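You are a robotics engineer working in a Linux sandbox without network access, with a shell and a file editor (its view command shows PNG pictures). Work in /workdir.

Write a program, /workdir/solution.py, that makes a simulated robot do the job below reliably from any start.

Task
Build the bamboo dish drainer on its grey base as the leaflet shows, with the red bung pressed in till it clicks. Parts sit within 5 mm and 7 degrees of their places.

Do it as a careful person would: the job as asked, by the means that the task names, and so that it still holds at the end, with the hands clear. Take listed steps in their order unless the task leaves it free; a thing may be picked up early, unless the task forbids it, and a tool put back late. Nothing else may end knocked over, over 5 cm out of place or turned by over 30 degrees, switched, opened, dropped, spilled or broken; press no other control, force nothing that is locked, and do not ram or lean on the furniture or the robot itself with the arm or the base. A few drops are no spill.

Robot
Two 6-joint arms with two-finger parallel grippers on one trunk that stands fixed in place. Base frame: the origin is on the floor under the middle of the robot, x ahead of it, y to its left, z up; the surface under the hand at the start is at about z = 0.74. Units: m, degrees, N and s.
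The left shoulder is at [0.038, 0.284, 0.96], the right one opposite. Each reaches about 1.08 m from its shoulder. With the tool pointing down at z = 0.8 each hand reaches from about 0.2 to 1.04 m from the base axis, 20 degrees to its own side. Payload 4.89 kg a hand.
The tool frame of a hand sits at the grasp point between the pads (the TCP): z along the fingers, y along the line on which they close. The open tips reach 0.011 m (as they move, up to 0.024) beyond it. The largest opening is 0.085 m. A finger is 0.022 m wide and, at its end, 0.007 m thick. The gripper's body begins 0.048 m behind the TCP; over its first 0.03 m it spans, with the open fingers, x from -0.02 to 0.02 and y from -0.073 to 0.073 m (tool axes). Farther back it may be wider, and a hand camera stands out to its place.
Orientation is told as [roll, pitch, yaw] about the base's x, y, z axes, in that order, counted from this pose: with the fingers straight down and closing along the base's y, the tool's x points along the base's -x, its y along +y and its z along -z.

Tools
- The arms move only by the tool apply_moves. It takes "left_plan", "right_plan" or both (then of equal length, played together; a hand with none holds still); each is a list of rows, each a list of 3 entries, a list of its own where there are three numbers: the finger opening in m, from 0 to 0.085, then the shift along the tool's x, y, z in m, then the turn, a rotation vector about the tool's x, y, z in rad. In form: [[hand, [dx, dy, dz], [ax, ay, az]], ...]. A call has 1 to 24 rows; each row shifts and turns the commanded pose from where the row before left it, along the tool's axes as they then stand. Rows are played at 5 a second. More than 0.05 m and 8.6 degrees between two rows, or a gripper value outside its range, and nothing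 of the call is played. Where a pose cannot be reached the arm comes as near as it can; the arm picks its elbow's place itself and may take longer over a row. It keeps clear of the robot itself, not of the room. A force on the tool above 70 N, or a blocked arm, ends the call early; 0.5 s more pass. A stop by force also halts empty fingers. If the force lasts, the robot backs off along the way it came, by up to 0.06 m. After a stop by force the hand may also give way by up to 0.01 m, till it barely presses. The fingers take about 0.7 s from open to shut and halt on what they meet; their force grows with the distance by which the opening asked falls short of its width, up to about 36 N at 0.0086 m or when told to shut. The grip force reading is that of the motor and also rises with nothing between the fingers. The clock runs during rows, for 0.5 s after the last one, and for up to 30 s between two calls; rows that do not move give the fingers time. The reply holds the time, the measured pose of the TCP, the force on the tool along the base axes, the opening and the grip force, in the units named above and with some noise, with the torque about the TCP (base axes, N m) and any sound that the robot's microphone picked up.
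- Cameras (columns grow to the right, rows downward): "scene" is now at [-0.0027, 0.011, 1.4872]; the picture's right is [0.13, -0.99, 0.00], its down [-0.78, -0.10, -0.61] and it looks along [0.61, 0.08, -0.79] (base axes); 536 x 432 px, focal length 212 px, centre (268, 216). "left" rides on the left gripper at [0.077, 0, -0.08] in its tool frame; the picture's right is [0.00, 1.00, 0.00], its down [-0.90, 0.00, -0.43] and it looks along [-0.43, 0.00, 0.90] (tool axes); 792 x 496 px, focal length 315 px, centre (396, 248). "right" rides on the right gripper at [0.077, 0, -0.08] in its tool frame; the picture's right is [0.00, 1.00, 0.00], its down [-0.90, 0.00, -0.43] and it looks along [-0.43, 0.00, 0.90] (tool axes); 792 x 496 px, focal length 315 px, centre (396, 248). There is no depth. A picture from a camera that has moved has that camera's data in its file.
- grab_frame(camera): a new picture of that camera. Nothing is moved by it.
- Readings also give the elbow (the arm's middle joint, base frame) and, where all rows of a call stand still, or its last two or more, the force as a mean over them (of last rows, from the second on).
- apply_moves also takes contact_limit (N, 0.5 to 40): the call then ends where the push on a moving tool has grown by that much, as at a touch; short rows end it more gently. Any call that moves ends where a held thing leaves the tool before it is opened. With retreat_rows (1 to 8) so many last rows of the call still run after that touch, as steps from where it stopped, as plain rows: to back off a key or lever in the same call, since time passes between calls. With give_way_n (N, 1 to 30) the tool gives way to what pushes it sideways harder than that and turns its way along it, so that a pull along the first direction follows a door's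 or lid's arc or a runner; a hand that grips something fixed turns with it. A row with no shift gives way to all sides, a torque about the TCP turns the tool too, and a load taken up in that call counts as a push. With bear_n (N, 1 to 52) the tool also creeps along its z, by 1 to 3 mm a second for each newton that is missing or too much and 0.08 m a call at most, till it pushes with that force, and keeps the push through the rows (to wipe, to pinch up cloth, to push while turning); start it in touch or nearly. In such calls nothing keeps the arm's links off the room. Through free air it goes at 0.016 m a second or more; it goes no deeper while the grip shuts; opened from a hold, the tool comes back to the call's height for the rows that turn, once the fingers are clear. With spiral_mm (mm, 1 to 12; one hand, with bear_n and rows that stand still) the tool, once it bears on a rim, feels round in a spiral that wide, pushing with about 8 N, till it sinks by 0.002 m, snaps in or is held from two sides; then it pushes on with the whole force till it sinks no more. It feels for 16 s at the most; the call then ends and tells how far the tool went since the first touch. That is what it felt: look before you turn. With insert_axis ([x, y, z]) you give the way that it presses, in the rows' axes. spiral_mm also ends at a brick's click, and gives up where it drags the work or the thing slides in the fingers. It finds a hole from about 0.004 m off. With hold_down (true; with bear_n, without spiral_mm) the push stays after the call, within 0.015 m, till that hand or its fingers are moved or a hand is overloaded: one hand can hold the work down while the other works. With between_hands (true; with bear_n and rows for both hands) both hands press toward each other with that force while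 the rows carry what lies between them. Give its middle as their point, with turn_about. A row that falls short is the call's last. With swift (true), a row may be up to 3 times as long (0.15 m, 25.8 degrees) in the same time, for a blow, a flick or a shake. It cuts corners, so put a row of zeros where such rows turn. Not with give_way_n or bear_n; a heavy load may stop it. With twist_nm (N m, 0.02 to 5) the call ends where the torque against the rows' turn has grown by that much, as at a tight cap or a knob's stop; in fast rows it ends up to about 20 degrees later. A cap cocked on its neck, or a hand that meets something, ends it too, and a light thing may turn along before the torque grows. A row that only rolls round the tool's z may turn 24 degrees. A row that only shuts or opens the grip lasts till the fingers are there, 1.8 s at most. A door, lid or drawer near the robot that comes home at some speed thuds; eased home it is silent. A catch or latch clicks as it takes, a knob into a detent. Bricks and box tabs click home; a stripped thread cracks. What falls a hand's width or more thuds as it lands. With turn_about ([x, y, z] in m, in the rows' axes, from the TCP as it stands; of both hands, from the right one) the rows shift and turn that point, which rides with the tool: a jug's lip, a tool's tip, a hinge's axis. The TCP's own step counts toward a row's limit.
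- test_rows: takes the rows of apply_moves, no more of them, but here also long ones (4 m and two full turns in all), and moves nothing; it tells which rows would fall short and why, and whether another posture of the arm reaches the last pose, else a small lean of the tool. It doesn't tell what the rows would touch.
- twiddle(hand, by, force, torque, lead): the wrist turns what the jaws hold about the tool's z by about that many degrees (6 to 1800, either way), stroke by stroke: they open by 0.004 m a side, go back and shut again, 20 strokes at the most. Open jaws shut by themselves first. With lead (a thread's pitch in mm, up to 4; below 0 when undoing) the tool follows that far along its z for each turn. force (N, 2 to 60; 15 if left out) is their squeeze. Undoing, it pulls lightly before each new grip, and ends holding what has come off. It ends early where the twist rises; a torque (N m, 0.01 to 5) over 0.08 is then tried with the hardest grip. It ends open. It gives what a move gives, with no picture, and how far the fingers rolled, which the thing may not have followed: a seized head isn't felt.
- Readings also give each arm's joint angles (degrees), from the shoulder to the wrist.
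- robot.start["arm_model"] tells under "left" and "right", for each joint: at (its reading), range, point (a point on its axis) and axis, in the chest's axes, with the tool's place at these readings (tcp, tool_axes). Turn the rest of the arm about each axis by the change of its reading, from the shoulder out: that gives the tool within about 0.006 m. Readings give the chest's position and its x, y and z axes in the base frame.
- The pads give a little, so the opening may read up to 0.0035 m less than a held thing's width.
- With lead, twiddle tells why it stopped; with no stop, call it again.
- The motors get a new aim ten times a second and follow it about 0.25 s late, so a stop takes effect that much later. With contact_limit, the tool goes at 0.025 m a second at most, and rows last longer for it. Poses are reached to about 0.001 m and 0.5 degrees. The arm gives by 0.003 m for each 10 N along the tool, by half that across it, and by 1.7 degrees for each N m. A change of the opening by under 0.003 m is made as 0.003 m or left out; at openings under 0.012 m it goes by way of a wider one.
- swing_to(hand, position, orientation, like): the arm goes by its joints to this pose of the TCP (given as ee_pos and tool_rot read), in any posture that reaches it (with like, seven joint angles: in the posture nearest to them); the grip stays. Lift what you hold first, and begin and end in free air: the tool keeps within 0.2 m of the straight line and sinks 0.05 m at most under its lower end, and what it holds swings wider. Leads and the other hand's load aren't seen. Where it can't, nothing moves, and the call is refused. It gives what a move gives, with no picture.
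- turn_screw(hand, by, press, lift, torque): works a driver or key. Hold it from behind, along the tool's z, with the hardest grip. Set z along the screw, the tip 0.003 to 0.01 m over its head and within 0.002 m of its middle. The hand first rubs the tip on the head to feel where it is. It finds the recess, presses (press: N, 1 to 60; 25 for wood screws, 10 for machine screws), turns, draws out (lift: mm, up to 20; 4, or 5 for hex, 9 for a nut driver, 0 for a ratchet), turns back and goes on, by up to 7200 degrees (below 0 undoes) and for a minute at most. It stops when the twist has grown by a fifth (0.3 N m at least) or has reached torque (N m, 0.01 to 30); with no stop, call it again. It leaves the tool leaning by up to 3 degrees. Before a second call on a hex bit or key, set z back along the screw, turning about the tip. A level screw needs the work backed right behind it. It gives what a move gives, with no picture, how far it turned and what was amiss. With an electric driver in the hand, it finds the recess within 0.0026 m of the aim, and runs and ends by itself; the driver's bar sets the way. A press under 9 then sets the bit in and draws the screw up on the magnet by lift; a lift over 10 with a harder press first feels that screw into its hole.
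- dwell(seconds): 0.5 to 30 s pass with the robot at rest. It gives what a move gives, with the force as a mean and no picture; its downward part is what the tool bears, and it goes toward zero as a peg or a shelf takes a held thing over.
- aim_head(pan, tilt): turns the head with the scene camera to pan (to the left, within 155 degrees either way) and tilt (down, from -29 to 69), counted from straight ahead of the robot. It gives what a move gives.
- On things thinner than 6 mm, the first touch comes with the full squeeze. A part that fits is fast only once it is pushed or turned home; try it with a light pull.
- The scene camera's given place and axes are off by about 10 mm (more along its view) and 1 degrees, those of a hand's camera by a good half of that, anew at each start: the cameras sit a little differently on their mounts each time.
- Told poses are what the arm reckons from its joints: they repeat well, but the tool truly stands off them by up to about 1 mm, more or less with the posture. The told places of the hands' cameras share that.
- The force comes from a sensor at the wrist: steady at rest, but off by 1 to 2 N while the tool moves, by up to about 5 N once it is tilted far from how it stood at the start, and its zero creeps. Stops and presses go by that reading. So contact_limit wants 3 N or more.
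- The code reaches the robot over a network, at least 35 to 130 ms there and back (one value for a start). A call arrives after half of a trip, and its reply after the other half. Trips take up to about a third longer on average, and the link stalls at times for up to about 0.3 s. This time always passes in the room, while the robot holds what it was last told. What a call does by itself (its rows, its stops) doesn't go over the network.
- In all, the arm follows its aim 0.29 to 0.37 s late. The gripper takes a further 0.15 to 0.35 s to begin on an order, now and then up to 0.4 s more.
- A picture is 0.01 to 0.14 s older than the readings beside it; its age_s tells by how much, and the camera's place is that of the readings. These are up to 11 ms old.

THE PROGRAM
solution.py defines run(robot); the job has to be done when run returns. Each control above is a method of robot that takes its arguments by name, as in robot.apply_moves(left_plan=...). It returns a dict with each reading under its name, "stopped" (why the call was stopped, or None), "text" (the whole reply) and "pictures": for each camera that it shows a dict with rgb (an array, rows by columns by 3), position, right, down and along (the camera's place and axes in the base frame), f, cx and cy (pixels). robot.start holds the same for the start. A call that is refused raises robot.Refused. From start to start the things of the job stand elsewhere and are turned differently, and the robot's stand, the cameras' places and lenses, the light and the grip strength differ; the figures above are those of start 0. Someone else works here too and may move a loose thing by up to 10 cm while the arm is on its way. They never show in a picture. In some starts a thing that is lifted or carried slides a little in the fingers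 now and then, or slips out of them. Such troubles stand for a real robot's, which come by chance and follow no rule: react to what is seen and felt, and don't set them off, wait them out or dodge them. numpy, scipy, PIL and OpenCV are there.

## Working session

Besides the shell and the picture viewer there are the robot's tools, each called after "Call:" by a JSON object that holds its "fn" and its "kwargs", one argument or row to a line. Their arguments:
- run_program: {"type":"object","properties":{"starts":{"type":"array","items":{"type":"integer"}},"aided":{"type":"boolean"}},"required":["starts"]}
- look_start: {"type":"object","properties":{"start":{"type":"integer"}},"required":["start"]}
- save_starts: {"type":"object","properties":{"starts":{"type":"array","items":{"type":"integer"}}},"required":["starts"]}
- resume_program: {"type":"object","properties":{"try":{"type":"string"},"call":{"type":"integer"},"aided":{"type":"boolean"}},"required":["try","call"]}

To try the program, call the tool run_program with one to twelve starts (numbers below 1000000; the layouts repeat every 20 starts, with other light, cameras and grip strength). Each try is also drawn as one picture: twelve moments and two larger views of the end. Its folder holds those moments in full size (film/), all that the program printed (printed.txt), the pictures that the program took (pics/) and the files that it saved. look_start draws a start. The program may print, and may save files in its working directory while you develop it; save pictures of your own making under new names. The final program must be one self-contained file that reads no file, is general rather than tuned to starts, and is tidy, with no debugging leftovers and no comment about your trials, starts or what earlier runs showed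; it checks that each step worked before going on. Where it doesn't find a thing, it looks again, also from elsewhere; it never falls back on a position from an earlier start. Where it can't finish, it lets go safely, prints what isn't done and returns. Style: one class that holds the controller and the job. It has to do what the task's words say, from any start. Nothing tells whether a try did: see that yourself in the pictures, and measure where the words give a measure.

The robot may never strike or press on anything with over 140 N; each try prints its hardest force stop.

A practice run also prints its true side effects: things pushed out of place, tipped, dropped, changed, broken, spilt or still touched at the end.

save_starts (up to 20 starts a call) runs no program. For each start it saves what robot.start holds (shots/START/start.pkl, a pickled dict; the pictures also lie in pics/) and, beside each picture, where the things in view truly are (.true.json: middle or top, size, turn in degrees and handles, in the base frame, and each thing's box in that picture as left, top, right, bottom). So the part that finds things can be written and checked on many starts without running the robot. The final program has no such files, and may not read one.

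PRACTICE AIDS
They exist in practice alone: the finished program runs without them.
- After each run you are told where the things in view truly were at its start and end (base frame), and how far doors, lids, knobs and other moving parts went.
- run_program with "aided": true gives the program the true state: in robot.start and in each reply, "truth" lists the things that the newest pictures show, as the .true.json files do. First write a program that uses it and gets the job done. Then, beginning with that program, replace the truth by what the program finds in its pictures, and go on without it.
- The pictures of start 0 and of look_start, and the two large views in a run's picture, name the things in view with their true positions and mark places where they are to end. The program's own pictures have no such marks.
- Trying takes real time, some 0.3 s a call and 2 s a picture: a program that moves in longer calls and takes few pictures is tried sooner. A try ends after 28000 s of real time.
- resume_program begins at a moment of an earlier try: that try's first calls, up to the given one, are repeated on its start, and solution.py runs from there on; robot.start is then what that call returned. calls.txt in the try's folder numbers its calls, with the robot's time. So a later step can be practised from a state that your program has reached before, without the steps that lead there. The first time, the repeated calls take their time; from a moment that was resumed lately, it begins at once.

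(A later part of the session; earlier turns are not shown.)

```bash
cd /workdir && cat src/e_job.py
```

```text
# ---------------------------------------------------------------- the job

LOOKOUTS = ((-0.04, 0.38), (-0.04, -0.37), (-0.03, 0), (0.04, -0.3), (-0.12, -0.45), (-0.1, 0.45))
MOST_TRIES = 16

# Moving: how near counts as having reached an aim, and how much of the rest goes into the reckoning.
REACHED = np.repeat([3.5 * MM, 1.5 * DEG], 3)
TRUST = np.repeat([0.3, 0.12], 3)

# Measuring: how far a thing may be off, along and about x, y and z, on the bench and in the fingers.
SETTLED = np.array([1.5 * MM, 1.5 * MM, 0.4 * MM, 0.3 * DEG, 0.3 * DEG, 1 * DEG])
NUDGED = np.array([5 * MM, 5 * MM, 1.5 * MM, 1 * DEG, 1 * DEG, 3 * DEG])
GRIPPED = np.array([1 * MM, 0.3 * MM, 1 * MM, 0.3 * DEG, 1 * DEG, 0.3 * DEG])
SWUNG = np.array([4 * MM, 0.3 * MM, 7 * MM, 0.3 * DEG, 5 * DEG, 0.3 * DEG])
SLIDES = np.arange(-7, 9) * 1.5 * MM

# Planning: the gaps between a part and the open fingers, and the way over which a part is dragged.
MARGINS = (7 * MM, 4 * MM, 2.5 * MM)
STROKE = np.linspace(0, 0.02, 5)

# Setting in: how far above and below its reckoned seat a part may come to bear, the heights to measure
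# from, the offsets to try, and how likely a try at one offset finds a hole at another.
HOME, LEEWAY = 2.2 * MM, 7 * MM
HOVERS = (0.022, 0.045, 0.014, 0.03, 0.022, 0.045, 0.014, 0.03)
OFFSETS = np.mgrid[-3:3:25j, -3:3:25j, 0:1].reshape(3, -1).T * MM
CATCH = np.exp(-np.square(OFFSETS - OFFSETS[:, None]).sum(2) / (0.9 * MM) ** 2)
DBG = []


class Mishap(Exception):
    """A step did not work; the text tells what was noticed."""


class Thing:
    def __init__(self, shape, pose):
        self.shape, self.pose = shape, pose

    @property
    def centre(self):
        return self.pose[:3, 3]

    def points(self, spacing=0.005):
        return carry_points(self.pose, self.shape.skin(spacing))

    def bears(self, points):
        """Whether it is a flat thing that lies under the points."""
        return self.shape in FLAT and (abs(carry_points(invert(self.pose), points)) < self.shape.high)[..., :2].all(-1)


class DrainerBuilder:
    """Moves one hand at a time, and keeps track of where everything on the bench is.

    The pose of the held thing is in the tool's frame. leads are spots where something was amiss.
    setbacks counts the tries that the present step has had; with them views and grips are varied.
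    """

    def __init__(self, robot):
        self.robot, self.readings = robot, robot.start
        self.troubles = (Mishap, robot.Refused, ValueError, cv2.error)
        self.corrections = dict.fromkeys(HANDS, np.eye(4))
        self.aims = {hand: self.tool(hand) for hand in HANDS}
        self.openings = dict.fromkeys(HANDS, FULL_OPEN)
        self.told = {hand: invert(self.tool(hand)) @ camera_pose(robot.start["pictures"][hand]) for hand in HANDS}
        self.mounts = {hand: mount.copy() for hand, mount in self.told.items()}
        self.hand, self.parked = "left", set()
        self.tray, self.bench, self.things, self.held = None, None, [], None
        self.leads, self.setbacks = [], 0

    # ------------------------------------------------------------ moving

    def tool(self, hand=None):
        """The measured pose of a hand."""
        hand = hand or self.hand
        rot = Rotation.from_euler("xyz", self.readings[hand + "_tool_rot"], degrees=True).as_matrix()
        return self.corrections[hand] @ make_pose(rot @ TOOL_DOWN, self.readings[hand + "_ee_pos"])

    @property
    def aim(self):
        return self.aims[self.hand]

    @property
    def gap(self):
        return self.readings[self.hand + "_finger_gap"]

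    @property
    def force(self):
        return np.array(self.readings[self.hand + "_force"])

    @property
    def clicked(self):
        return "snap" in str(self.readings.get("heard"))

    def move(self, poses, rest=0, step=0.045, **options):
        """Takes the tool through the poses in straight lines; returns why it didn't get there, if so.

        Rows count from the commanded pose, which is reckoned along and drawn gently to the readings.
        """
        path = [self.aim]
        for pose in poses:
            start, offset = path[-1], pose_offset(pose, path[-1])
            count = int(max(np.linalg.norm(offset[:3]) / step, np.linalg.norm(offset[3:]) / 0.14)) + 1
            path += [nudged(start, offset * share) for share in np.arange(1, count + 1) / count]
        path += [path[-1]] * rest
        steps = [invert(before) @ after for before, after in zip(path, path[1:])]
        rows = [[float(self.openings[self.hand]), s[:3, 3].tolist(), turn_vector(s[:3, :3]).tolist()] for s in steps]
        self.parked.discard(self.hand)
        for first in range(0, len(rows), 24):
            self.readings = self.robot.apply_moves(**{self.hand + "_plan": rows[first:first + 24]}, **options)
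            if self.readings["stopped"]:
                break
        stopped, tool, aim = self.readings["stopped"], self.tool(), path[-1]
        if stopped:
            way = unit(aim[:3, 3] - path[-2][:3, 3])
            aim = shifted(aim, way * (way @ (tool - aim)[:3, 3]))
        error = pose_offset(tool, aim)
        reached = (abs(error) < REACHED).all()
        pressing = "contact_limit" in options and not stopped
        self.aims[self.hand] = nudged(aim, TRUST * error) if reached else aim if pressing else tool
        DBG.append(("err", error)) if not reached and not pressing else 0
        if self.held and self.gap < self.held.grip.width - 0.005:
            name, self.held = self.held.shape.name, None
            self.leads.append(tool[:3, 3])
            raise Mishap(f"the {name} has left the fingers")
        leaning = next((reading for reading in self.readings if "leant on" in reading), None)
        if leaning and options.get("contact_limit"):
            raise Mishap(leaning)
        return stopped or leaning or (None if reached else "the arm has fallen short of its aim")

    def glide(self, poses, **options):
        """A move that nothing should stop."""
        stopped = self.move(poses, **options)
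        if stopped:
            self.leads.append(self.tool()[:3, 3])
            raise Mishap(stopped)

    def set_opening(self, opening):
        self.openings[self.hand] = min(opening, FULL_OPEN)
        self.move([], rest=1)

    def obstacles(self, hand, but=None):
        """Points on all that a hand must keep off."""
        points = np.vstack([carry_points(self.bench, FENCE), parked_arm(OTHER[hand]),
                            *(thing.points() for thing in self.things if thing is not but)])
        return points[points[:, 2] > self.tray.centre[2] + 2 * MM]

    def level(self, points):
        """The height of the bench, or of what lies flat on it, under each point."""
        return self.bench[2, 3] + sum(FLAT[t.shape] * t.bears(points) for t in self.things if t.shape in FLAT)

    def arm_room(self, balls, points=None):
        """How far the arm is from the wall, the bench and the points."""
        _, aside, height = np.moveaxis(balls - self.bench[:3, 3], -1, 0)
        room = np.minimum(ARM_LIMIT - aside, height - BALL_RADII).min(-1)
        if points is None:
            return room
        high = points[points[:, 2] > balls[:, 2].min() - 0.1]
        return np.min(np.linalg.norm(high - balls[:, None], axis=2) - BALL_RADII[:, None], initial=room)

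    def hand_room(self, tool, hull, points):
        """How far the hand is from the points and from what is under it."""
        corners = carry_points(tool, hull.corners)
        return min(hull.room(tool, points), (corners[:, 2] - self.level(corners)).min())

    def room(self, hand, tool, hull, points):
        return min(self.hand_room(tool, hull, points), self.arm_room(arm_posture(hand, tool).balls, points))

    def hull(self, opening):
        """The hand on its way to an opening, with what it holds."""
        boxes = hand_boxes(self.gap) + hand_boxes(max(opening, self.gap))
        return Hull(boxes + self.load(np.eye(4)))

    def load(self, tool):
        """Boxes around the held thing."""
        return self.held.shape.boxes(tool @ self.held.pose) if self.held else []

    def route(self, target):
        """The lowest way across from above the hand to above the target that leaves room, or the roomiest."""
        hull, points = self.hull(self.openings[self.hand]), self.obstacles(self.hand)
        across, options = sweep(self.hand, self.aim, target), []
        for tool in across[1:-1]:
            tool[1, 3] += 1.3 * min(self.arm_room(arm_posture(self.hand, tool).balls) - 0.01, 0)
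        for height in np.arange(across[:, 2, 3].min(), self.bench[2, 3] + 0.42, 0.015):
            across[:, 2, 3] = np.maximum(across[:, 2, 3], height)
            postures = arm_posture(self.hand, across)
            room = min(self.hand_room(tool, hull, points) for tool in across)
            if room > 2 * MM and (postures.span < 0.812).all():
                arm = min(self.arm_room(balls, points) for balls in postures.balls)
                options.append((room + min(arm - 0.006, 0) / 2 - height / 50, across.copy()))
                if room > 0.9 * AMPLE_ROOM and arm > 0.006:
                    break
        if not options:
            raise Mishap("there is no free way for the hand")
        return max(options, key=lambda option: option[0])[1]

    def travel(self, target):
        """Up, across and down to the target, ending at rest."""
        across = self.route(target)
        up = [across[0]] * 2 if across[0][2, 3] > self.aim[2, 3] + MM else []
        down = [across[-1], target] if across[-1][2, 3] > target[2, 3] + MM else []
        self.glide([*up, *across[1:], *down], rest=2)

    def park(self):
        """Takes the hand to its parking place; straight up and back while nothing is known of the bench."""
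        if self.hand not in self.parked:
            target = make_pose(TOOL_DOWN, PARKED[self.hand])
            if self.things:
                self.travel(target)
            else:
                self.glide(sweep(self.hand, self.aim, target), rest=2)
            self.parked.add(self.hand)

    def use(self, hand):
        """Makes this the working hand, with the other one out of its way."""
        self.hand = OTHER[hand]
        self.park()
        self.hand = hand

    def hands_for(self, point):
        """Both hands, the one on that side of the tray first."""
        return HANDS if point[1] > self.tray.centre[1] + 0.1 else HANDS[::-1]

    # ------------------------------------------------------------ looking

    def look(self):
        """A picture by the working hand, which is at rest in free air."""
        picture = self.robot.grab_frame(camera=self.hand)["pictures"][self.hand]
        tool = self.corrections[self.hand] @ camera_pose(picture) @ invert(self.told[self.hand])
        return View(picture, self.mounts[self.hand], tool, self.gap)

    def look_around(self, middle, distance, openings=(FULL_OPEN,) * 3):
        """Pictures of a point from up to three sides."""
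        mount, points, views = self.mounts[self.hand], self.obstacles(self.hand), []
        sight = mount[:3, :3] @ unit(np.array([0, -0.19, 1]))
        bearing = arm_posture(self.hand, make_pose(TOOL_DOWN, middle)).bearing
        bearing += min(self.setbacks, 2) * RANDOM.uniform(-15, 15) * DEG
        for side, opening in zip((-1, 0, 1), (0, 0, 0) if self.held else openings):
            for swing, slant in ((70, 20), (55, 30), (40, 40), (70, 5), (35, 20), (35, 0)):
                rot = turn((bearing + side * swing * DEG) * EZ) @ TOOL_DOWN
                rot = rot @ turn((np.arctan2(-sight[0], sight[2]) - slant * DEG) * EY)
                tool = make_pose(rot, middle - rot @ (distance * sight + mount[:3, 3]))
                room = self.room(self.hand, tool, self.hull(opening), points)
                if arm_posture(self.hand, tool).possible and room > 0.018:
                    self.openings[self.hand] = opening
                    self.travel(tool)
                    views.append(self.look())
                    break
        return views

    def looks(self, views, but=None):
        """The views, each with the boxes that may hide a thing in it."""
        others = [b for t in self.things if t is not but for b in t.shape.boxes(t.pose)]
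        return [(view, view.hand_boxes + others + self.load(view.tool)) for view in views]

    def patch(self, middle, radius):
        """A grid of points around middle, on the bench or on what lies flat on it."""
        grid = np.mgrid[AREA_X[0]:AREA_X[1] + 0.03:0.005, AREA_Y[0]:AREA_Y[1]:0.005, 0:1].reshape(3, -1).T
        grid = carry_points(self.bench, grid)
        grid = grid[np.linalg.norm((grid - middle)[:, :2], axis=1) < radius]
        grid[:, 2] = self.level(grid)
        return grid

    def find_tray(self):
        """Finds the tray roughly with the head's camera, turning the head if need be."""
        region = np.mgrid[0.3:0.95:0.01, -0.4:0.5:0.01, 0:1].reshape(3, -1).T + BENCH_HEIGHT * EZ
        ahead = make_pose(pos=(0.6, 0, BENCH_HEIGHT))
        self.things = []
        for hand in HANDS:
            self.use(hand)
        for pan in (None, 0, 15, -15):
            if pan is not None:
                self.readings = self.robot.aim_head(pan=pan, tilt=50)
            picture = self.robot.grab_frame(camera="scene")["pictures"]["scene"]
            view = View(picture, camera_pose(picture))
            votes = view.masked(view.colours(ahead[:3, 3], ahead)["grey"], [])
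            for pose, score in guess_poses(TRAY, [(view, votes)], region, 2):
                if score > 0.8:
                    self.bench = make_pose(turn(wrap(2 * heading(pose)) / 2 * EZ), (*pose[:2, 3], BENCH_HEIGHT))
                    self.tray = Thing(TRAY, self.bench)
                    self.things = [self.tray]
                    return
        raise Mishap("the base is nowhere to be seen")

    def seek_tray(self, views, looks):
        """The best fit of the tray in the looks, either way round, from its last pose or where the views show grey."""
        ballots = [(view, view.masked(view.colours(self.tray.centre, self.bench)["grey"], [])) for view in views]
        region = self.patch(self.tray.centre, 0.15) * (1, 1, 0) + self.bench[2, 3] * EZ
        starts = [self.tray.pose] + [pose for pose, _ in guess_poses(TRAY, ballots, region, 2)]
        spread = np.array([0.01, 0.01, MM, 0.001, 0.001, 0.03])
        fits = [seek_pose(TRAY, start @ twin, looks, spread, 6000) for start in starts for twin in TRAY.twins]
        DBG.append(("seek", [int(100 * fit.share) for fit in fits]))
        return max(fits, key=lambda fit: fit.share)

    def calibrate_camera(self, hand):
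        """Finds how a camera sits on its hand; returns the tray's pose as that arm reckons it."""
        self.use(hand)
        mount = self.mounts[hand] = self.told[hand].copy()
        views = self.look_around(self.tray.centre, 0.29, (FULL_OPEN, 0.05, 0.025))
        if len(views) < 2:
            raise Mishap("the hand can't look at the base from two sides")
        pads = seek_pose(PadShape(views[0].gap), np.eye(4), [(views[0], (), views[0].tool)],
                         np.repeat([8 * MM, 0.3 * DEG], 3), 20000)
        mount[:] = invert(pads.pose) @ mount
        looks = self.looks(views, self.tray)
        pose = calibrate(views, self.seek_tray(views, looks[1:2]).pose)
        DBG.append(("cal", hand, pose, *(fit_pose(TRAY, pose, [look], SETTLED).share for look in looks)))
        if min(fit_pose(TRAY, pose, [look], SETTLED).share for look in looks) < 0.65 - 0.05 * self.setbacks:
            raise Mishap("the pictures of the base don't agree")
        return pose

    def calibrate_arms(self):
        """Calibrates both cameras, and corrects the left arm's reckoning to agree with the right one's."""
        self.bench = self.tray.pose = self.calibrate_camera("right")
        pose = self.calibrate_camera("left")
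        if (abs(pose_offset(pose, self.bench)) > 2 * REACHED).any():
            raise Mishap("the two hands don't see the base in the same place")
        for poses in (self.corrections, self.aims):
            poses["left"] = self.bench @ invert(pose) @ poses["left"]

    def at_rest(self, thing):
        """Its pose, put right in height and tilt if it plainly stands on its seat or on level ground."""
        pose, shape = thing.pose, thing.shape
        up = np.sign(pose[2, 2]) * pose[:3, 2]
        if shape in FLAT or angle_between(up, EZ) > 3 * DEG:
            return pose
        if self.tray.bears(thing.centre):
            height = self.tray.centre[2] + next(place for place in PLACES if place.shape is shape).pose[2, 3]
        else:
            height = self.level(thing.centre) - shape.low[2]
        if abs(height - pose[2, 3]) > 3.5 * MM:
            return pose
        return make_pose(turn_between(up, EZ) @ pose[:3, :3], (*pose[:2, 3], height))

    def is_fast(self, thing):
        """Whether it is a seated part that can't have come loose: the bung, or one that others hold down."""
        if thing not in map(self.occupant, PLACES):
            return False
        raised = invert(shifted(thing.pose, 5 * MM * EZ))
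        return thing.shape is BUNG or any(thing.shape.contains(carry_points(raised, rider.points()), -MM).any()
                                          for rider in self.things if rider is not thing)

    def review(self, views, things):
        """Measures the things anew. Where one isn't found that is a lead, and a loose one is forgotten."""
        for thing in filter(lambda thing: thing in self.things, things):
            shape, looks, loose = thing.shape, self.looks(views, thing), not self.is_fast(thing)
            fit = fit_pose(shape, thing.pose, looks, SETTLED * freedom(shape), self.at_rest(thing))
            if fit.count < 40:
                continue
            if loose and shape not in FLAT and (fit.share < 0.65 or fit.support < 0.3):
                wider = seek_pose(shape, thing.pose, looks, NUDGED * freedom(shape))
                fit = wider if wider.share > fit.share + 0.12 and wider.strain < 9 else fit
            DBG.append(("review", shape.name, fit.share, fit.support, fit.count, pose_offset(fit.pose, thing.pose)))
            if convincing(shape, fit):
                self.relocate(thing, fit.pose)
            elif thing is not self.tray or fit.count >= 150 and fit.share < 0.3:
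                self.leads.append(thing.centre)
                if loose and thing is not self.tray:
                    self.things = [other for other in self.things if other not in self.riders(thing)]

    def things_near(self, point, radius):
        return [t for t in self.things if np.linalg.norm((t.points() - point)[:, :2], axis=1).min() < radius]

    def riders(self, thing):
        """A thing with all that it bears."""
        return [t for t in self.things if t is thing or thing.bears(t.centre) and t.shape not in FLAT]

    def relocate(self, thing, pose):
        """Gives a thing a new pose; what is on the tray goes with the tray."""
        change = pose @ invert(thing.pose)
        for rider in self.riders(thing) if thing is self.tray else [thing]:
            rider.pose = change @ rider.pose

    def missing(self, shape):
        return STOCK[shape] - sum(thing.shape is shape for thing in self.things + [self.held] if thing)

    def survey(self, middle, distance=0.45):
        """Looks the bench over around middle, and adds what it finds there to the known things."""
        middle = np.r_[middle[:2], self.tray.centre[2]]
        self.use(self.hand if self.held else self.hands_for(middle)[0])
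        views = self.look_around(middle, distance)
        colours = [view.colours(middle, self.bench) for view in views]
        self.follow_tray(views)
        self.review(views, self.things_near(middle, 0.45 * distance))
        self.discover_seated(views)
        for shapes in ((RACK, MAT), (RAIL, FOOT), (POST, PEG), (CUP, BUNG)):
            misses = 0
            while views and misses < 2:
                misses += not self.discover(shapes, views, colours, middle, 0.65 * distance)

    def follow_tray(self, views):
        """Finds the tray anew if the views don't show it where it was."""
        fit = fit_pose(TRAY, self.tray.pose, self.looks(views, self.tray), SETTLED * freedom(TRAY))
        if fit.count >= 300 and fit.share < 0.5:
            found = self.seek_tray(views, [(view, view.hand_boxes) for view in views])
            DBG.append(("follow", fit.share, found.share, found.count, pose_offset(found.pose, self.tray.pose)))
            if found.share > max(0.4, fit.share + 0.1):
                self.relocate(self.tray, TRAY.aligned(found.pose, self.tray.pose))

    def discover_seated(self, views):
        """Adds the unknown parts that the views show to sit in their places, the upper ones first."""
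        for place in reversed(self.open_places()):
            if self.missing(place.shape):
                fit = fit_pose(place.shape, self.tray.pose @ place.pose, self.looks(views), SETTLED)
                if fit.proof > 35 and convincing(place.shape, fit) and self.is_possible(Thing(place.shape, fit.pose)):
                    self.things.append(Thing(place.shape, fit.pose))
                    DBG.append(("seated", place.name, fit.share, fit.support, fit.count))

    def discover(self, shapes, views, colours, middle, radius):
        """Adds the things of these shapes that the views show and that aren't known yet; tells whether any."""
        known = [b for t in self.things if t.shape not in FLAT for b in t.shape.boxes(t.pose)]
        looks, fits, count, wanted = self.looks(views), [], len(self.things), sum(map(self.missing, shapes))
        region = self.patch(middle, radius)
        for shape in filter(self.missing, shapes):
            ballots = [(view, view.masked(votes[shape.colour], known + self.load(view.tool)))
                       for view, votes in zip(views, colours)]
            for pose, _ in guess_poses(MAT if shape is RACK else shape, ballots, region, wanted + 3):
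                for half_turn in range(1 if shape is PEG or shape.is_round and abs(pose[2, 2]) > 0.95 else 2):
                    start = make_pose(turn(half_turn * np.pi * EZ) @ pose[:3, :3], pose[:3, 3])
                    fits.append((shape, seek_pose(shape, start, looks, NUDGED * freedom(shape), 1000)))
        for shape, fit in sorted(fits, key=lambda f: f[1].strain - f[1].proof):
            if self.missing(shape) and fit.share > 0.45 and self.is_possible(Thing(shape, fit.pose)):
                looks, spread = self.looks(views), NUDGED * freedom(shape) * (1, 1, 2, 2, 2, 1)
                for _ in range(2 if shape is RAIL else 1):
                    rivals = [seek_pose(shape, fit.pose @ move, looks, spread, 6000) for move in look_alikes(shape)]
                    fit = max(fit, *rivals, key=lambda f: f.proof)
                if fit.proof > 35 and self.is_possible(Thing(shape, fit.pose)):
                    self.things.append(Thing(shape, self.at_rest(Thing(shape, fit.pose))))
                    DBG.append((shape.name, fit.share, fit.count, fit.pose))
        return len(self.things) > count

    def is_possible(self, thing):
        """Whether a thing could be there: not in the bench or in another thing, nor a stick that stands on air.

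        The last tells pegs from posts, whose wood ends at another height.
        """
        points = thing.points()
        lowest = points[:, 2].min()
        standing = thing.shape in (PEG, POST) and abs(thing.pose[2, 2]) > 0.97 and not self.tray.bears(thing.centre)
        afloat = abs(lowest - self.level(thing.centre)) > 5 * MM * (1 + self.setbacks)
        if standing and afloat and not self.missing(RACK):
            return False
        return lowest > self.bench[2, 3] - 3.5 * MM and all(
            other.shape.contains(carry_points(invert(other.pose), points), 1.5 * MM).mean() < 0.25
            for other in self.things if (other.shape in FLAT) == (thing.shape in FLAT))

    def find_everything(self):
        """Surveys where something was amiss, and then the whole bench, till nothing is missing.

        A hand that holds something only surveys the tray.
        """
        leads, self.leads = [self.tray.centre] if self.held else self.leads[-3:], []
        for k, lead in enumerate(leads):
            if all(np.linalg.norm((lead - later)[:2]) > 0.15 for later in leads[k + 1:]):
                self.survey(lead, 0.36)
        for x, y in LOOKOUTS:
            if not self.held and any(self.missing(shape) for shape in STOCK):
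                self.survey(carry_points(self.bench, (x, y, 0)))
        self.leads = []
```

```bash
cd /workdir && cat src/f_plan.py src/g_work.py
```

```text
    # ------------------------------------------------------------ planning

    def occupant(self, place):
        """The thing that sits in a place, if any."""
        for thing in self.things:
            if thing.shape is place.shape:
                offset = pose_offset(thing.pose, thing.shape.aligned(self.tray.pose @ place.pose, thing.pose))
                if (np.linalg.norm(offset[:3]) < 4.5 * MM and abs(offset[2]) < 3 * MM
                        and np.linalg.norm(offset[3:]) < 6 * DEG):
                    return thing
        return None

    def seat(self, place):
        """Where a part has to go to fit the notches or the hole that take it, as they stand now."""
        pose = self.tray.pose @ place.pose
        if place.shape not in JOINTS:
            return pose
        carrier, joints = JOINTS[place.shape]
        carriers = [self.occupant(other) for other in PLACES if other.shape is carrier]
        if not all(carriers):
            raise Mishap(f"a {carrier.name} is out of its place")
        points = np.vstack([carry_points(thing.pose, joints) for thing in carriers])
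        points[:, 2] = pose[2, 3]
        across = abs((points - pose[:3, 3]) @ pose[:3, :3]) * (place.shape is not RAIL, 1, 0)
        points = points[across.max(1) < 0.012]
        way = unit(points[-1] - points[0]) if len(points) > 1 else pose[:3, 0]
        return make_pose(turn_between(pose[:3, 0], way * np.sign(way @ pose[:3, 0])) @ pose[:3, :3], points.mean(0))

    def stances(self, hand, poses, options):
        """For each grip of a thing in each pose: the tool's pose, and how awkward that is for the arm.

        The cost is infinite where the arm can't take that pose or rise from it.
        """
        tools = np.reshape(poses, (-1, 4, 4)) @ np.array([grip.tool for grip in options])[:, None]
        costs = np.full(tools.shape[:2], np.inf)
        for grip, row, cost in zip(options, tools, costs):
            lean = angle_between(row[:, :3, 2], -EZ)
            lowest = (row[:, 2, :3] @ hand_hull(grip.width).corners.T).min(1) + row[:, 2, 3]
            keep = (lean < 68 * DEG) & (lowest > self.bench[2, 3] + MM)
            here, above = arm_posture(hand, row[keep]), arm_posture(hand, shifted(row[keep], 0.12 * EZ))
            room = self.arm_room(here.balls)
            strain = ((lean[keep] / (28 * DEG)) ** 2 + (here.roll / (130 * DEG)) ** 4
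                      + np.maximum(above.span - 0.76, 0) / 0.02 + np.maximum(0.025 - room, 0) / 0.006)
            cost[keep] = np.where(here.possible & above.possible & (room > 0.006), strain, np.inf)
        return tools, costs + self.setbacks * RANDOM.random(costs.shape)

    def crowding(self, hand, tool, width, points):
        """What it costs to stand so near other things, and the best opening there."""
        shut = self.hand_room(tool, hand_hull(width), points)
        best = np.inf, FULL_OPEN
        if shut < MM or self.arm_room(arm_posture(hand, tool).balls, points) < 0.006:
            return best
        for rank, margin in enumerate(MARGINS):
            opening = round(width + 2 * margin, 4)
            room = min(shut, self.hand_room(tool, hand_hull(opening), points))
            if room > MM and 0.7 * rank < best[0]:
                best = min(best, (0.7 * rank + 4 * max(1 - room / 0.007, 0) ** 2, opening))
        return best

    def plan(self, hand, thing, goals, options, goal_costs=0):
        """The easiest of the grips in options for bringing a thing to one of the goal poses, or None.

        Stances are checked for room only once they are the easiest ones left.
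        """
        if thing.shape.is_round and thing is not self.held:
            thing.pose = thing.pose @ make_pose(turn(np.arctan2(thing.pose[2, 1], thing.pose[2, 0]) * EZ))
        starts = [thing.pose] if thing is self.held else thing.pose @ thing.shape.twins
        if thing is not self.held:
            options = list(itertools.compress(options, self.stances(hand, starts, options)[1].min(1) < np.inf))
        if not options:
            return None
        points = self.obstacles(hand, thing)
        tools, costs = zip(*(self.stances(hand, poses, options) for poses in (starts, goals)))
        costs[0][:] = 0 if thing is self.held else costs[0] + [[grip.cost] for grip in options]
        costs[1][:] += goal_costs
        totals, openings, best = costs[0].min(1) + costs[1].min(1), {}, SimpleNamespace(cost=np.inf)
        while totals.min() < best.cost - len(openings) / 500 and len(openings) < 6000:
            row = totals.argmin()
            columns = [cost[row].argmin() for cost in costs]
            for end, column in enumerate(columns):
                if (end, row, column) not in openings and (end or thing is not self.held):
                    cost, openings[end, row, column] = self.crowding(
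                        hand, tools[end][row, column], options[row].width, points)
                    costs[end][row, column] += cost
                    if cost == np.inf:
                        break
            totals[row] = costs[0][row].min() + costs[1][row].min()
            cost = costs[0][row, columns[0]] + costs[1][row, columns[1]]
            if cost < best.cost:
                best = SimpleNamespace(
                    cost=cost, hand=hand, thing=thing, grip=options[row], twin=thing.shape.twins[columns[0]],
                    goal=goals[columns[1]], choice=columns[1], place=None,
                    openings=[openings.get((end, row, columns[end])) for end in (0, 1)])
        return best if best.cost < np.inf else None

    def easiest(self, things, goals, options, goal_costs=0):
        """The first plan for one of the things that is easy, or else the easiest, or None."""
        plans = []
        for thing in things:
            for hand in [self.hand] if self.held else self.hands_for(thing.centre):
                plan = self.plan(hand, thing, goals, options, goal_costs)
                if plan:
                    plan.cost += hand != self.hand
                    plans.append(plan)
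                    if plan.cost < 2.5:
                        return plan
        return min(plans, key=lambda plan: plan.cost, default=None)

    def clearings(self, thing, rest):
        """Spots well away from all else where a thing could rest so, as poses on the ground, and their costs.

        The tray is only for the part that is due next. A rail can also be laid across the feet,
        with its notches beside them, which leaves room for a finger under it.
        """
        shape, (x, y) = thing.shape, np.mgrid[AREA_X[0]:AREA_X[1]:42j, AREA_Y[0]:AREA_Y[1]:120j]
        grid = carry_points(self.bench, np.dstack([x, y, 0 * x]))
        spots = grid[1:-1, 1:-1].reshape(-1, 3)
        spots[:, 2] = self.level(spots)
        if not any(place.shape is shape for place in self.open_places()[:1]):
            spots = spots[~self.tray.bears(spots)]
        edges = [carry_points(t.pose, t.shape.edges[0]) if t.shape in FLAT else t.points()
                 for t in self.things if t is not thing]
        tree = cKDTree(np.vstack(edges + [grid[0], grid[-1], grid[:, 0], grid[:, -1]])[:, :2])
        footprint = np.linspace(shape.low, shape.high, 9) * (EZ if shape.is_round else EX) @ rest.T
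        aside = spots[:, 1] - self.tray.centre[1]
        found = []
        for rot in COMPASS:
            room = tree.query((spots[:, None] + footprint @ rot.T)[..., :2])[0].min(1) - shape.high[1]
            cost = np.maximum(0.045 - room, 0) / 0.012 + 2 * abs(aside) + np.where(room < 0.008, np.inf, 0)
            for zone in (aside < -0.2, abs(aside) <= 0.2, aside > 0.2):
                spot = np.flatnonzero(zone)[cost[zone].argmin()]
                found.append((make_pose(rot, spots[spot]), cost[spot]))
        if shape is RAIL and all(self.occupant(place) for place in PLACES if place.shape is FOOT):
            found += [(pose, 2) for pose in self.tray.pose @ ACROSS_FEET @ RAIL.twins]
        return map(np.array, zip(*found))

    def outlook(self, shape, poses):
        """How awkward it will be to set a part in from each of these poses."""
        place = next(place for place in self.open_places() + PLACES if place.shape is shape)
        options, best = firm_grips(shape), 20 * (1 + angle_between(poses[:, :3, 2], EZ))
        for hand in HANDS:
            taking = self.stances(hand, poses[:, None] @ shape.twins, options)[1].reshape(len(options), len(poses), -1)
            setting = self.stances(hand, self.tray.pose @ place.pose @ shape.twins, options)[1]
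            best = np.minimum(best, (taking.min(2).T + setting.min(1) + [grip.cost for grip in options]).min(1))
        return best

    def plan_staging(self, thing, options):
        """A plan that puts a thing down so that it is as easy as can be to set in from there, or None."""
        shape, found = thing.shape, []
        for rest in shape.rests:
            upright = rest is shape.rests[0]
            grounds, costs = self.clearings(thing, rest)
            resting = grounds @ shape.on_ground(rest)
            costs = costs + self.outlook(shape, resting) + 3 * (upright and shape in (PEG, POST))
            for (tilt, drop), flip in itertools.product(slacks(shape, upright), (0, np.pi)):
                pose = shifted(shape.on_ground(turn(tilt * DEG * shape.tipping_axis) @ rest), drop * MM * EZ)
                found.append((grounds @ pose @ make_pose(turn(flip * EZ)),
                              costs + (abs(tilt) / 12 + drop / 4) ** 2, resting, np.full(len(costs), drop)))
        goals, costs, resting, drops = (np.concatenate(column) for column in zip(*found))
        plan = self.easiest([thing], goals, options, costs)
        if plan:
            plan.resting, plan.touches = resting[plan.choice], drops[plan.choice] == 0
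        return plan

    def loose_things(self):
        """The parts that aren't in a place, nearest first."""
        seated = [self.occupant(place) for place in PLACES]
        return sorted((t for t in self.things if t.shape not in FLAT and t not in seated), key=lambda t: t.centre[0])

    def candidates(self, shape):
        """The parts to choose from; any that lie about on the tray have to go first."""
        loose = [thing for thing in self.loose_things() if thing.shape is shape]
        if not loose:
            raise Mishap(f"no {shape.name} is to be found")
        return [thing for thing in loose if self.tray.bears(thing.centre)] or loose

    def plan_making_room(self, thing):
        """A plan that puts aside a loose part that keeps the hand from a thing, or None."""
        others = [other for other in self.loose_things() if other is not thing]
        emptied = copy.copy(self)
        emptied.things = [known for known in self.things if known not in others]
        plan = emptied.plan_staging(thing, grips(thing.shape))
        if not plan:
            return None
        tool, hull = thing.pose @ plan.twin @ plan.grip.tool, hand_hull(plan.openings[0])
        others = [other for other in others if hull.room(tool, other.points()) < 5 * MM]
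        others.sort(key=lambda other: np.linalg.norm(other.centre - thing.centre))
        return next(filter(None, (self.plan_staging(other, grips(other.shape)) for other in others)), None)

    def plan_filling(self, place):
        """A plan that sets a part into the place, or else one that brings a part nearer to that, or None."""
        shape, loose = place.shape, self.candidates(place.shape)
        plan = self.easiest(loose, self.seat(place) @ shape.twins, firm_grips(shape))
        if plan:
            plan.place = place
            return plan
        stagings = (self.plan_staging(thing, grips(shape)) for thing in loose)
        return next(filter(None, stagings), None) or self.plan_making_room(loose[0])

    def plan_dragging(self, thing):
        """The hand, its pose and the direction for dragging a thing into the open under the shut fingers."""
        own = thing.points(0.002)
        top = own[np.linalg.norm((own - thing.centre)[:, :2], axis=1) < 0.008, 2].max(initial=thing.centre[2])
        spot = np.r_[thing.centre[:2], top + tip_reach(0)]
        for hand in self.hands_for(thing.centre):
            points, options = self.obstacles(hand, thing), []
            tree = cKDTree(points[points[:, 2] > own[:, 2].min() + 2 * MM])
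            way = max(COMPASS @ EX, key=lambda way: sum(tree.query(own + d * way)[0].min() for d in STROKE))
            for ahead, rot in itertools.product(np.arange(9) * MM, COMPASS @ TOOL_DOWN):
                tools = make_pose(rot, spot + np.outer(ahead + STROKE, way))
                room = min(self.room(hand, tool, hand_hull(0), points) for tool in tools[::2])
                if room > 0.7 * MM and arm_posture(hand, tools).possible.all():
                    options.append((min(room, 2 * MM) - ahead / 3, tools[0]))
            if options:
                return hand, max(options, key=lambda option: option[0])[1], way
        raise Mishap(f"there is no way to get at the {thing.shape.name}")

    def plan_riddance(self, place):
        """A plan that sets the held thing into the place, or else one that puts it down."""
        held = self.held
        options = [SimpleNamespace(tool=invert(held.pose), width=held.grip.width, cost=0)]
        if place and place.shape is held.shape and held.grip.firm:
            plan = self.easiest([held], self.seat(place) @ held.shape.twins, options)
            if plan:
                plan.place = place
                return plan
        plan = self.plan_staging(held, options)
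        if not plan:
            raise Mishap(f"there is nowhere to put the {held.shape.name}")
        return plan

    # ------------------------------------------------------------ picking and placing

    def above(self, tool, thing):
        """The tool's pose, drawn back till the fingers are clear of the thing."""
        rise = thing.points()[:, 2].max() - tool[2, 3] + 0.04
        return shifted(tool, np.clip(rise, 0.03, 0.12) * way_out(tool))

    def pick(self, plan):
        thing, grip = plan.thing, plan.grip
        self.use(plan.hand)
        self.openings[self.hand] = plan.openings[0]
        self.travel(self.above(thing.pose @ plan.twin @ grip.tool, thing))
        self.review([self.look()], [thing])
        if thing not in self.things:
            raise Mishap(f"the {thing.shape.name} is no longer where it was")
        tool = thing.pose @ plan.twin @ grip.tool
        self.glide([self.above(tool, thing), tool], contact_limit=6)
        self.set_opening(0)
        if not -3.5 * MM < self.gap - grip.width < 2.5 * MM:
            self.leads.append(thing.centre)
            self.set_opening(plan.openings[0])
            raise Mishap(f"the fingers have missed the {thing.shape.name}")
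        self.things.remove(thing)
        miss = carry_points(invert(self.tool()), tool[:3, 3]) * (1, 0, 1)
        self.held, thing.grip, thing.pose = thing, grip, shifted(invert(grip.tool), miss)
        self.glide([shifted(self.aim, 0.02 * EZ)], contact_limit=15)

    def check_grip(self, view):
        """Measures how the held thing sits in the fingers. If it has slid, that is most likely downward."""
        held, looks = self.held, [(view, view.hand_boxes, view.tool)]
        down = -way_out(view.tool) @ view.tool[:3, :3]
        fits = {slide: fit_pose(held.shape, shifted(held.pose, slide * down), looks, GRIPPED) for slide in SLIDES}
        fit = fits[max(fits, key=lambda slide: fits[slide].proof - 2 * fits[slide].strain - 3 * (slide != 0))]
        if fit.share < 0.8:
            swung = seek_pose(held.shape, held.pose, looks, SWUNG, 6000)
            fit = swung if swung.share > fit.share + 0.15 else fit
        DBG.append(("grip", held.shape.name, fit.share, fit.support, fit.count, pose_offset(fit.pose, held.pose)))
        if fit.share > 0.4:
            held.pose = fit.pose

    def tool_for(self, goal):
        """The pose of the tool, near its present one, that puts the held thing at the goal."""
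        return self.held.shape.aligned(goal, self.aim @ self.held.pose) @ invert(self.held.pose)

    def press(self, seated, force, way=(), beyond=4 * MM):
        """Follows the way, then pushes straight down with about that force at most.

        Returns how far the tool stays above the pose seated.
        """
        start = way[-1] if way else self.aim
        drop = start[2, 3] - seated[2, 3] + beyond
        stroke = [shifted(start, -share ** 1.5 * drop * EZ) for share in np.arange(1, 13) / 12]
        self.move([*way, *stroke], contact_limit=force)
        DBG.append(("press", force, pose_offset(self.tool(), seated), self.readings[self.hand + "_force"], self.readings.get("heard", ""), self.readings["stopped"]))
        return self.tool()[2, 3] - seated[2, 3]

    def tap_in(self, place, chances, doubt):
        """Presses the held part down where the way in is likeliest; tells whether it came to bear at home.

        chances, one for each of OFFSETS, fall around a miss and rise on the side to which a rim's
        chamfer pushes. The rim may be higher than thought by doubt.
        """
        seated, unloaded = self.tool_for(self.seat(place)), self.force
        offset = OFFSETS[(CATCH @ chances).argmax()]
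        start = shifted(seated, offset + (place.depth + 2.5 * MM + doubt) * EZ)
        DBG.append(("aim", offset))
        height = self.press(seated, 7, [shifted(start, (self.aim - start)[2, 3] * EZ), start, start], LEEWAY)
        if HOME < height < place.depth + MM + doubt:
            height = self.press(seated, 10)
        if place.shape is BUNG:
            if height < place.depth - 0.3 * MM + doubt and not self.clicked:
                height = self.press(seated, 32, beyond=0.011)
            if self.clicked or height < 0:
                print("The bung has clicked home." if self.clicked else "The bung is home, but no click was heard.")
                return True
        elif MM - LEEWAY < height < place.depth / 2:
            if height > HOME:
                self.press(seated, 16)
            return True
        miss, push = (OFFSETS - (self.tool() - seated)[:3, 3])[:, :2], (self.force - unloaded)[:2]
        if np.linalg.norm(push) > 1.8 and height < place.depth + MM:
            chances *= np.exp(np.clip(miss @ unit(push) / (0.6 * MM), -2, 1))
        else:
            chances *= 1 - 0.8 * np.exp(-(np.linalg.norm(miss, axis=1) / (0.75 * MM)) ** 4)
        return False

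    def line_up(self, place):
        """Measures the held part and its seat, and again from over the seat if that is further off than thought."""
        for _ in range(3):
            view = self.look()
            self.check_grip(view)
            carrier = JOINTS.get(place.shape, [TRAY])[0]
            near = self.things_near(self.seat(place)[:3, 3], 0.11 if place.shape is RAIL else 0.03)
            self.review([view], [thing for thing in near if thing.shape is carrier])
            if self.leads:
                raise Mishap(f"things have moved around the place of the {place.name}")
            seated = self.tool_for(self.seat(place))
            offset = pose_offset(seated, view.tool)
            if np.linalg.norm(offset[:2]) < 3 * MM and np.linalg.norm(offset[3:]) < 2 * DEG:
                return
            self.glide([shifted(seated, max(-offset[2], place.depth + 0.015) * EZ)], rest=2, step=0.01)

    def set_in(self, plan):
        """Sets the held part into its place, measuring anew from another height after each miss."""
        place, chances = plan.place, 1 / (1 + dot(OFFSETS, OFFSETS) / (1.3 * MM) ** 2) ** 2
        self.travel(shifted(plan.goal @ invert(self.held.pose), (place.depth + HOVERS[0]) * EZ))
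        for attempt, hover in enumerate(HOVERS[1:]):
            self.line_up(place)
            if self.tap_in(place, chances, attempt * 0.3 * MM):
                self.let_go(plan.openings[1], self.seat(place))
                if not self.occupant(place):
                    raise Mishap(f"the {place.name} doesn't sit in its place")
                return
            rise = (self.tool_for(self.seat(place)) - self.aim)[2, 3] + place.depth + hover
            self.glide([shifted(self.aim, max(rise, 0.005) * EZ)], rest=2, step=0.006)
        self.leads.append(self.seat(place)[:3, 3])
        raise Mishap(f"the {place.name} doesn't go in")

    def set_down(self, plan):
        """Puts the held thing down at a clearing."""
        self.travel(shifted(plan.goal @ invert(self.held.pose), 0.025 * EZ))
        self.check_grip(self.look())
        tool = self.tool_for(plan.goal)
        self.press(tool, 3, [shifted(tool, 0.006 * EZ)], beyond=4 * MM if plan.touches else MM)
        self.let_go(plan.openings[1], plan.resting)

    def drag_clear(self, thing):
        """Drags or rolls a thing that is too hemmed in to be gripped."""
        self.leads.append(thing.centre)
        hand, tool, way = self.plan_dragging(thing)
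        DBG.append(("drag", thing.shape.name, hand, thing.pose, tool, way))
        self.use(hand)
        self.openings[hand] = 0
        self.travel(shifted(tool, 0.025 * EZ))
        if not -3.5 * MM < self.press(tool, 3, [shifted(tool, 0.006 * EZ)]) < 1.5 * MM:
            raise Mishap(f"the fingers haven't come down on the {thing.shape.name}")
        pressed = shifted(self.aim, -1.5 * MM * EZ)
        self.move([pressed, shifted(pressed, STROKE[-1] * way)], step=0.003, contact_limit=20)
        DBG.append(("dragged", self.readings[self.hand + "_force"], self.readings["stopped"]))
        self.back_off()

    def let_go(self, opening, expected):
        """Opens the fingers, draws the hand back and looks where the thing has come to rest."""
        thing, self.held = self.held, None
        thing.pose = thing.shape.aligned(expected, self.tool() @ thing.pose)
        self.things.append(thing)
        if self.aim[2, 3] < self.tool()[2, 3] - 2 * MM:
            self.move([self.tool()])
        self.set_opening(opening)
        self.glide([self.above(self.aim, thing)], rest=2, step=0.012)
        self.review([self.look()], [thing])

    # ------------------------------------------------------------ the whole job

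    def fill(self, place, anew):
        """Takes one step toward filling a place. A held thing is put down if it isn't for there, or if anew."""
        plan = self.plan_riddance(None if anew else place) if self.held else self.plan_filling(place)
        if not plan:
            return self.drag_clear(self.candidates(place.shape)[0])
        DBG.append(("plan", plan))
        if not self.held:
            self.pick(plan)
        (self.set_in if plan.place else self.set_down)(plan)

    def back_off(self):
        """Draws the hand back from where something went amiss: upward, or else toward its parking place."""
        with contextlib.suppress(*self.troubles):
            for way in (way_out(self.aim), unit(PARKED[self.hand] - self.aim[:3, 3])):
                if not self.move([shifted(self.aim, 0.05 * way)], rest=2, step=0.012):
                    break
            if self.held:
                self.check_grip(self.look())

    def attempt(self, step, *arguments):
        """Takes a step and tells whether it worked; if not, it says why and backs off."""
        try:
            step(*arguments)
        except self.troubles as mishap:
            print("Trouble:", mishap)
            DBG.append(("TROUBLE", str(mishap)))
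            self.back_off()
            return False
        return True

    def open_places(self):
        return [place for place in PLACES if not self.occupant(place)]

    def assemble(self):
        """Fills the places in their order, till a last look finds them all filled or one has had all its tries."""
        tries, worked = collections.Counter(), False
        while max(tries.values(), default=0) < MOST_TRIES:
            if self.leads or not worked:
                self.attempt(self.find_everything)
            place = next(iter(self.open_places()), None)
            name = place.name if place else "last look"
            self.setbacks = min(tries[name], 5)
            tries[name] += 1
            if place:
                worked = self.attempt(self.fill, place, tries[name] % 3 == 0)
            else:
                worked = self.attempt(self.survey, self.tray.centre, 0.4)
                if worked and not self.open_places():
                    return

    def lower_and_open(self):
        """Lets the held thing go on whatever is right below it."""
        self.move([shifted(self.aim, (self.bench - self.aim)[2, 3] * EZ)], contact_limit=4)
        if self.held:
            self.let_go(self.gap + 0.008, self.tool() @ self.held.pose)

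    def withdraw(self):
        """Puts down what is still held, and takes both hands clear."""
        if self.held:
            self.attempt(self.fill, None, True)
        if self.held:
            self.attempt(self.lower_and_open)
        for hand in (self.hand, OTHER[self.hand]):
            self.hand = hand
            self.attempt(self.park)

    def build(self):
        while self.setbacks < 4:
            if self.attempt(self.find_tray) and self.attempt(self.calibrate_arms):
                self.assemble()
                break
            self.setbacks += 1
        self.withdraw()
        undone = ", ".join(place.name for place in self.open_places())
        print(f"Not in place: {undone}." if undone else "The drainer is built.")
```

```bash
cd /workdir && ls runs/024_start318; cat runs/024_start318/printed.txt | head; cat tools/dbg.sh; tools/dbg.sh 024_start318 0 100 | cut -c1-220
```

```text
calls.txt
dbg.txt
film
film.png
log.pkl
pics
printed.txt
solution.py
Trouble: things have moved around the place of the near rail
#!/bin/bash
# usage: dbg.sh run from to
awk -v a=${2:-0} -v b=${3:-99999} '$1>=a && $1<=b' /workdir/runs/$1/dbg.txt | sed -e 's/stopped in row \([0-9]*\).*changed by.*/STOP\1/' -e 's/  */ /g' -e 's/\[ /[/g' | cut -c1-170
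 9 248.1 seek [80, 64, 64, 80, 80, 64]
 9 248.1 cal right [728.71 -42.46 738.69][0. -0. 1.] 0.81 0.82 0.76
 16 265.3 seek [78, 68, 76, 63, 68, 76]
 16 265.3 cal left [730.06 -42.1 740.16][0. -0. 1.] 0.82 0.76 0.79
 22 279.6 seated far rail 0.92 0.84 968
 22 279.6 seated foot 2 0.93 0.80 443
 22 279.6 seated foot 1 0.93 0.59 443
 22 279.6 seated bung 0.85 0.77 151
 22 279.6 mat 0.82 754 [697.79 293.28 738.68][0. 0. 1.]
 22 279.6 rail 0.99 948 [706.16 359.7 754.66][-0.03 1. 0.06]
 29 309.7 review base 0.88 0.80 1496 [-1.13 0.85 -0. 0. 0. -0.06]
 29 309.7 rack 0.82 2170 [696.34 -365.66 738.72][0. -0. 1.]
 29 309.7 post 0.95 317 [795.66 -449.69 821.78][0. 0. 1.]
 29 309.7 peg 1.00 252 [704.13 -391.56 797.68][0. -0. 1.]
 29 309.7 peg 0.99 253 [708.67 -341.62 797.44][0. -0. 1.]
 29 309.7 peg 1.00 247 [760.85 -295.97 796.81][0. -0. 1.]
 29 309.7 peg 1.00 247 [756.39 -345.92 796.94][0.01 0. 1. ]
 29 309.7 peg 1.00 252 [747.74 -445.6 797.75][0. 0. 1.]
 29 309.7 peg 1.00 252 [752.04 -395.7 798.26][0. -0. 1.]
 29 309.7 peg 1.00 252 [699.9 -441.38 798.41][0. -0. 1.]
 29 309.7 peg 0.99 254 [712.84 -291.83 797.57][0. -0. 1.]
 29 309.7 peg 1.00 246 [804.23 -350.01 797.05][0. -0. 1.]
 29 309.7 post 0.97 309 [808.69 -300.16 821.63][0.01 -0. 1. ]
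 29 309.7 peg 0.97 246 [799.87 -399.72 796.89][0. -0.01 1. ]
 29 309.7 cup 0.80 650 [655.82 -325.11 793.91][0.01 0. 1. ]
 29 309.7 plan STAGE rail left c16.0 w26 open [40, 40] at [706.16 359.7 754.66] | lean 3 roll -3 | lean 60 roll -72
 32 332.3 review rail 0.90 0.73 266 [0.81 -0.94 1.07 -0.11 0.12 0.03]
 38 344.8 grip rail 0.95 0.92 158 [0.48 0.07 0.69 0. 0.27 -0.07]
 39 349.0 press 3 [0.33 0.05 -0.76 -0.04 -0.09 -0.07] [-0.3, -0.6, -2.7] STOP13
 42 352.2 review rail 0.92 0.48 560 [-9.07 -0.73 -0.54 -0.39 -1. -0.86]
 42 352.2 plan near rail left c1.2 w20 open [34, 34] at [718.57 -18.34 781.15] | lean 1 roll -67 | lean 0 roll -66
 44 355.9 review rail 0.99 0.89 398 [-2.68 0.25 -0.08 0.37 0.05 0.35]
 49 363.5 grip rail 0.98 0.91 285 [-0.05 0.05 -0.06 0.04 -0.19 -0.13]
 49 363.5 aim [0. 0. 0.]
 50 367.2 press 7 [0.71 -0.37 9.45 0.01 0.05 -0.07] [0.1, 0.2, 1.1] STOP11
 51 369.5 press 10 [0.81 -0.47 9.45 0.01 0.05 -0.07] [0.4, 0.0, 1.2] STOP8
 53 372.3 grip rail 0.97 0.89 281 [-0.1 -0.03 0.11 0.02 -0.18 -0.04]
 53 372.3 review foot 0.86 0.58 50 [-0.53 -2.05 0.42 0.08 -0.26 -0.43]
 53 372.3 aim [-0.25 0. 0. ]
 54 376.9 press 7 [0.05 0.19 9.14 -0.17 0.07 0.11] [0.3, 0.3, 0.6] STOP11
 55 379.1 press 10 [0.15 -0.01 9.15 -0.17 0.07 0.11] [0.4, 0.2, 1.1] STOP8
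 57 380.9 grip rail 0.98 0.93 283 [0.06 0.01 -0.08 0.03 0.09 0.02]
 57 380.9 aim [-0.5 0.25 0. ]
 58 384.3 press 7 [-0.02 -0.19 9.33 -0.18 0.1 0.09] [0.0, -0.2, 0.8] STOP11
 59 386.5 press 10 [-0.02 -0.19 9.23 -0.18 -0.2 0.09] [0.4, -0.1, 1.3] STOP8
 61 388.9 grip rail 0.99 0.94 283 [-0.08 -0.02 0.1 0.01 -0.05 -0.01]
 61 388.9 aim [-0.5 0.5 0. ]
 62 392.8 press 7 [-0.44 0.65 9.13 -0.03 -0.2 0.1 ] [0.1, 0.3, 0.9] STOP11
 63 395.0 press 10 [-0.24 0.45 9.13 -0.03 -0.3 0.1 ] [0.5, 0.4, 1.7] STOP8
 65 396.9 grip rail 0.99 0.90 283 [0.02 -0. -0.05 0. -0.12 0. ]
 65 396.9 aim [-1. -0.5 0. ]
 66 400.7 press 7 [-0.85 -0.18 9.18 -0.05 -0.3 0.1 ] [0.3, -0.1, 0.2] STOP11
 67 403.1 press 10 [-1.05 -0.18 9.08 -0.05 -0.5 0.1 ] [0.7, -0.3, 0.8] STOP9
 69 405.9 grip rail 0.96 0.83 278 [-0.06 -0.03 0.05 -0. -0.18 -0.02]
 69 405.9 review foot 0.95 0.88 48 [-0.32 -0.9 -0.07 -0.02 0.03 0.15]
 69 405.9 review foot 0.74 0.19 42 [-0.49 -1.57 0.25 0.02 -0.31 -0.41]
 69 405.9 TROUBLE things have moved around the place of the near rail
 71 408.4 grip rail 0.98 0.90 274 [0.18 -0. -0.21 0.01 0.14 -0. ]
 77 417.8 review base 0.94 0.85 2468 [1.32 -0.76 -0. 0. -0. 0.09]
 77 417.8 review rail 0.98 0.93 786 [-1.8 -1.72 0.23 -0.28 -0.12 -0.15]
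 77 417.8 review foot 0.98 0.96 266 [-0.9 0.18 -0.28 -0. -0.04 0.39]
 77 417.8 review foot 0.97 0.90 420 [-1.32 -1.93 -0.4 0.06 -0.41 0.28]
 77 417.8 review bung 0.89 0.78 137 [-0.13 -1.68 0.1 0.1 -0.06 0. ]
 77 417.8 plan STAGE rail left c2.5 w20 open [0, 34] at [-0.18 -0.03 27.27] | lean 5 roll 86 | lean 0 roll -59
 79 428.2 grip rail 0.99 0.96 275 [-0.06 0.05 0.1 -0.01 -0.02 0.02]
 80 432.3 press 3 [0.26 0.04 -0.74 -0.11 0.23 0.09] [0.5, 0.0, 0.7] STOP13
 83 435.4 review rail 0.99 0.96 394 [-0.11 1.11 -0.37 0.04 -0.05 -0. ]
 83 435.4 plan near rail left c1.5 w20 open [34, 34] at [552.86 -36.69 751.32] | lean 0 roll -59 | lean 0 roll -66
 85 437.2 review rail 1.00 1.00 400 [0.15 -0.16 0. -0.03 0.02 0.04]
 90 445.1 grip rail 0.98 0.92 288 [-0.02 -0.01 0.18 -0.01 -0.19 -0.14]
 90 445.1 aim [0. 0. 0.]
 91 449.8 press 7 [-0.31 -0.68 -0.69 -0.1 -0.3 -0.13] [0.4, -0.3, 1.0] STOP15
 94 453.1 review rail 0.98 0.75 400 [-0.3 -0.59 -0.55 0.04 -0.14 -0.07]
```

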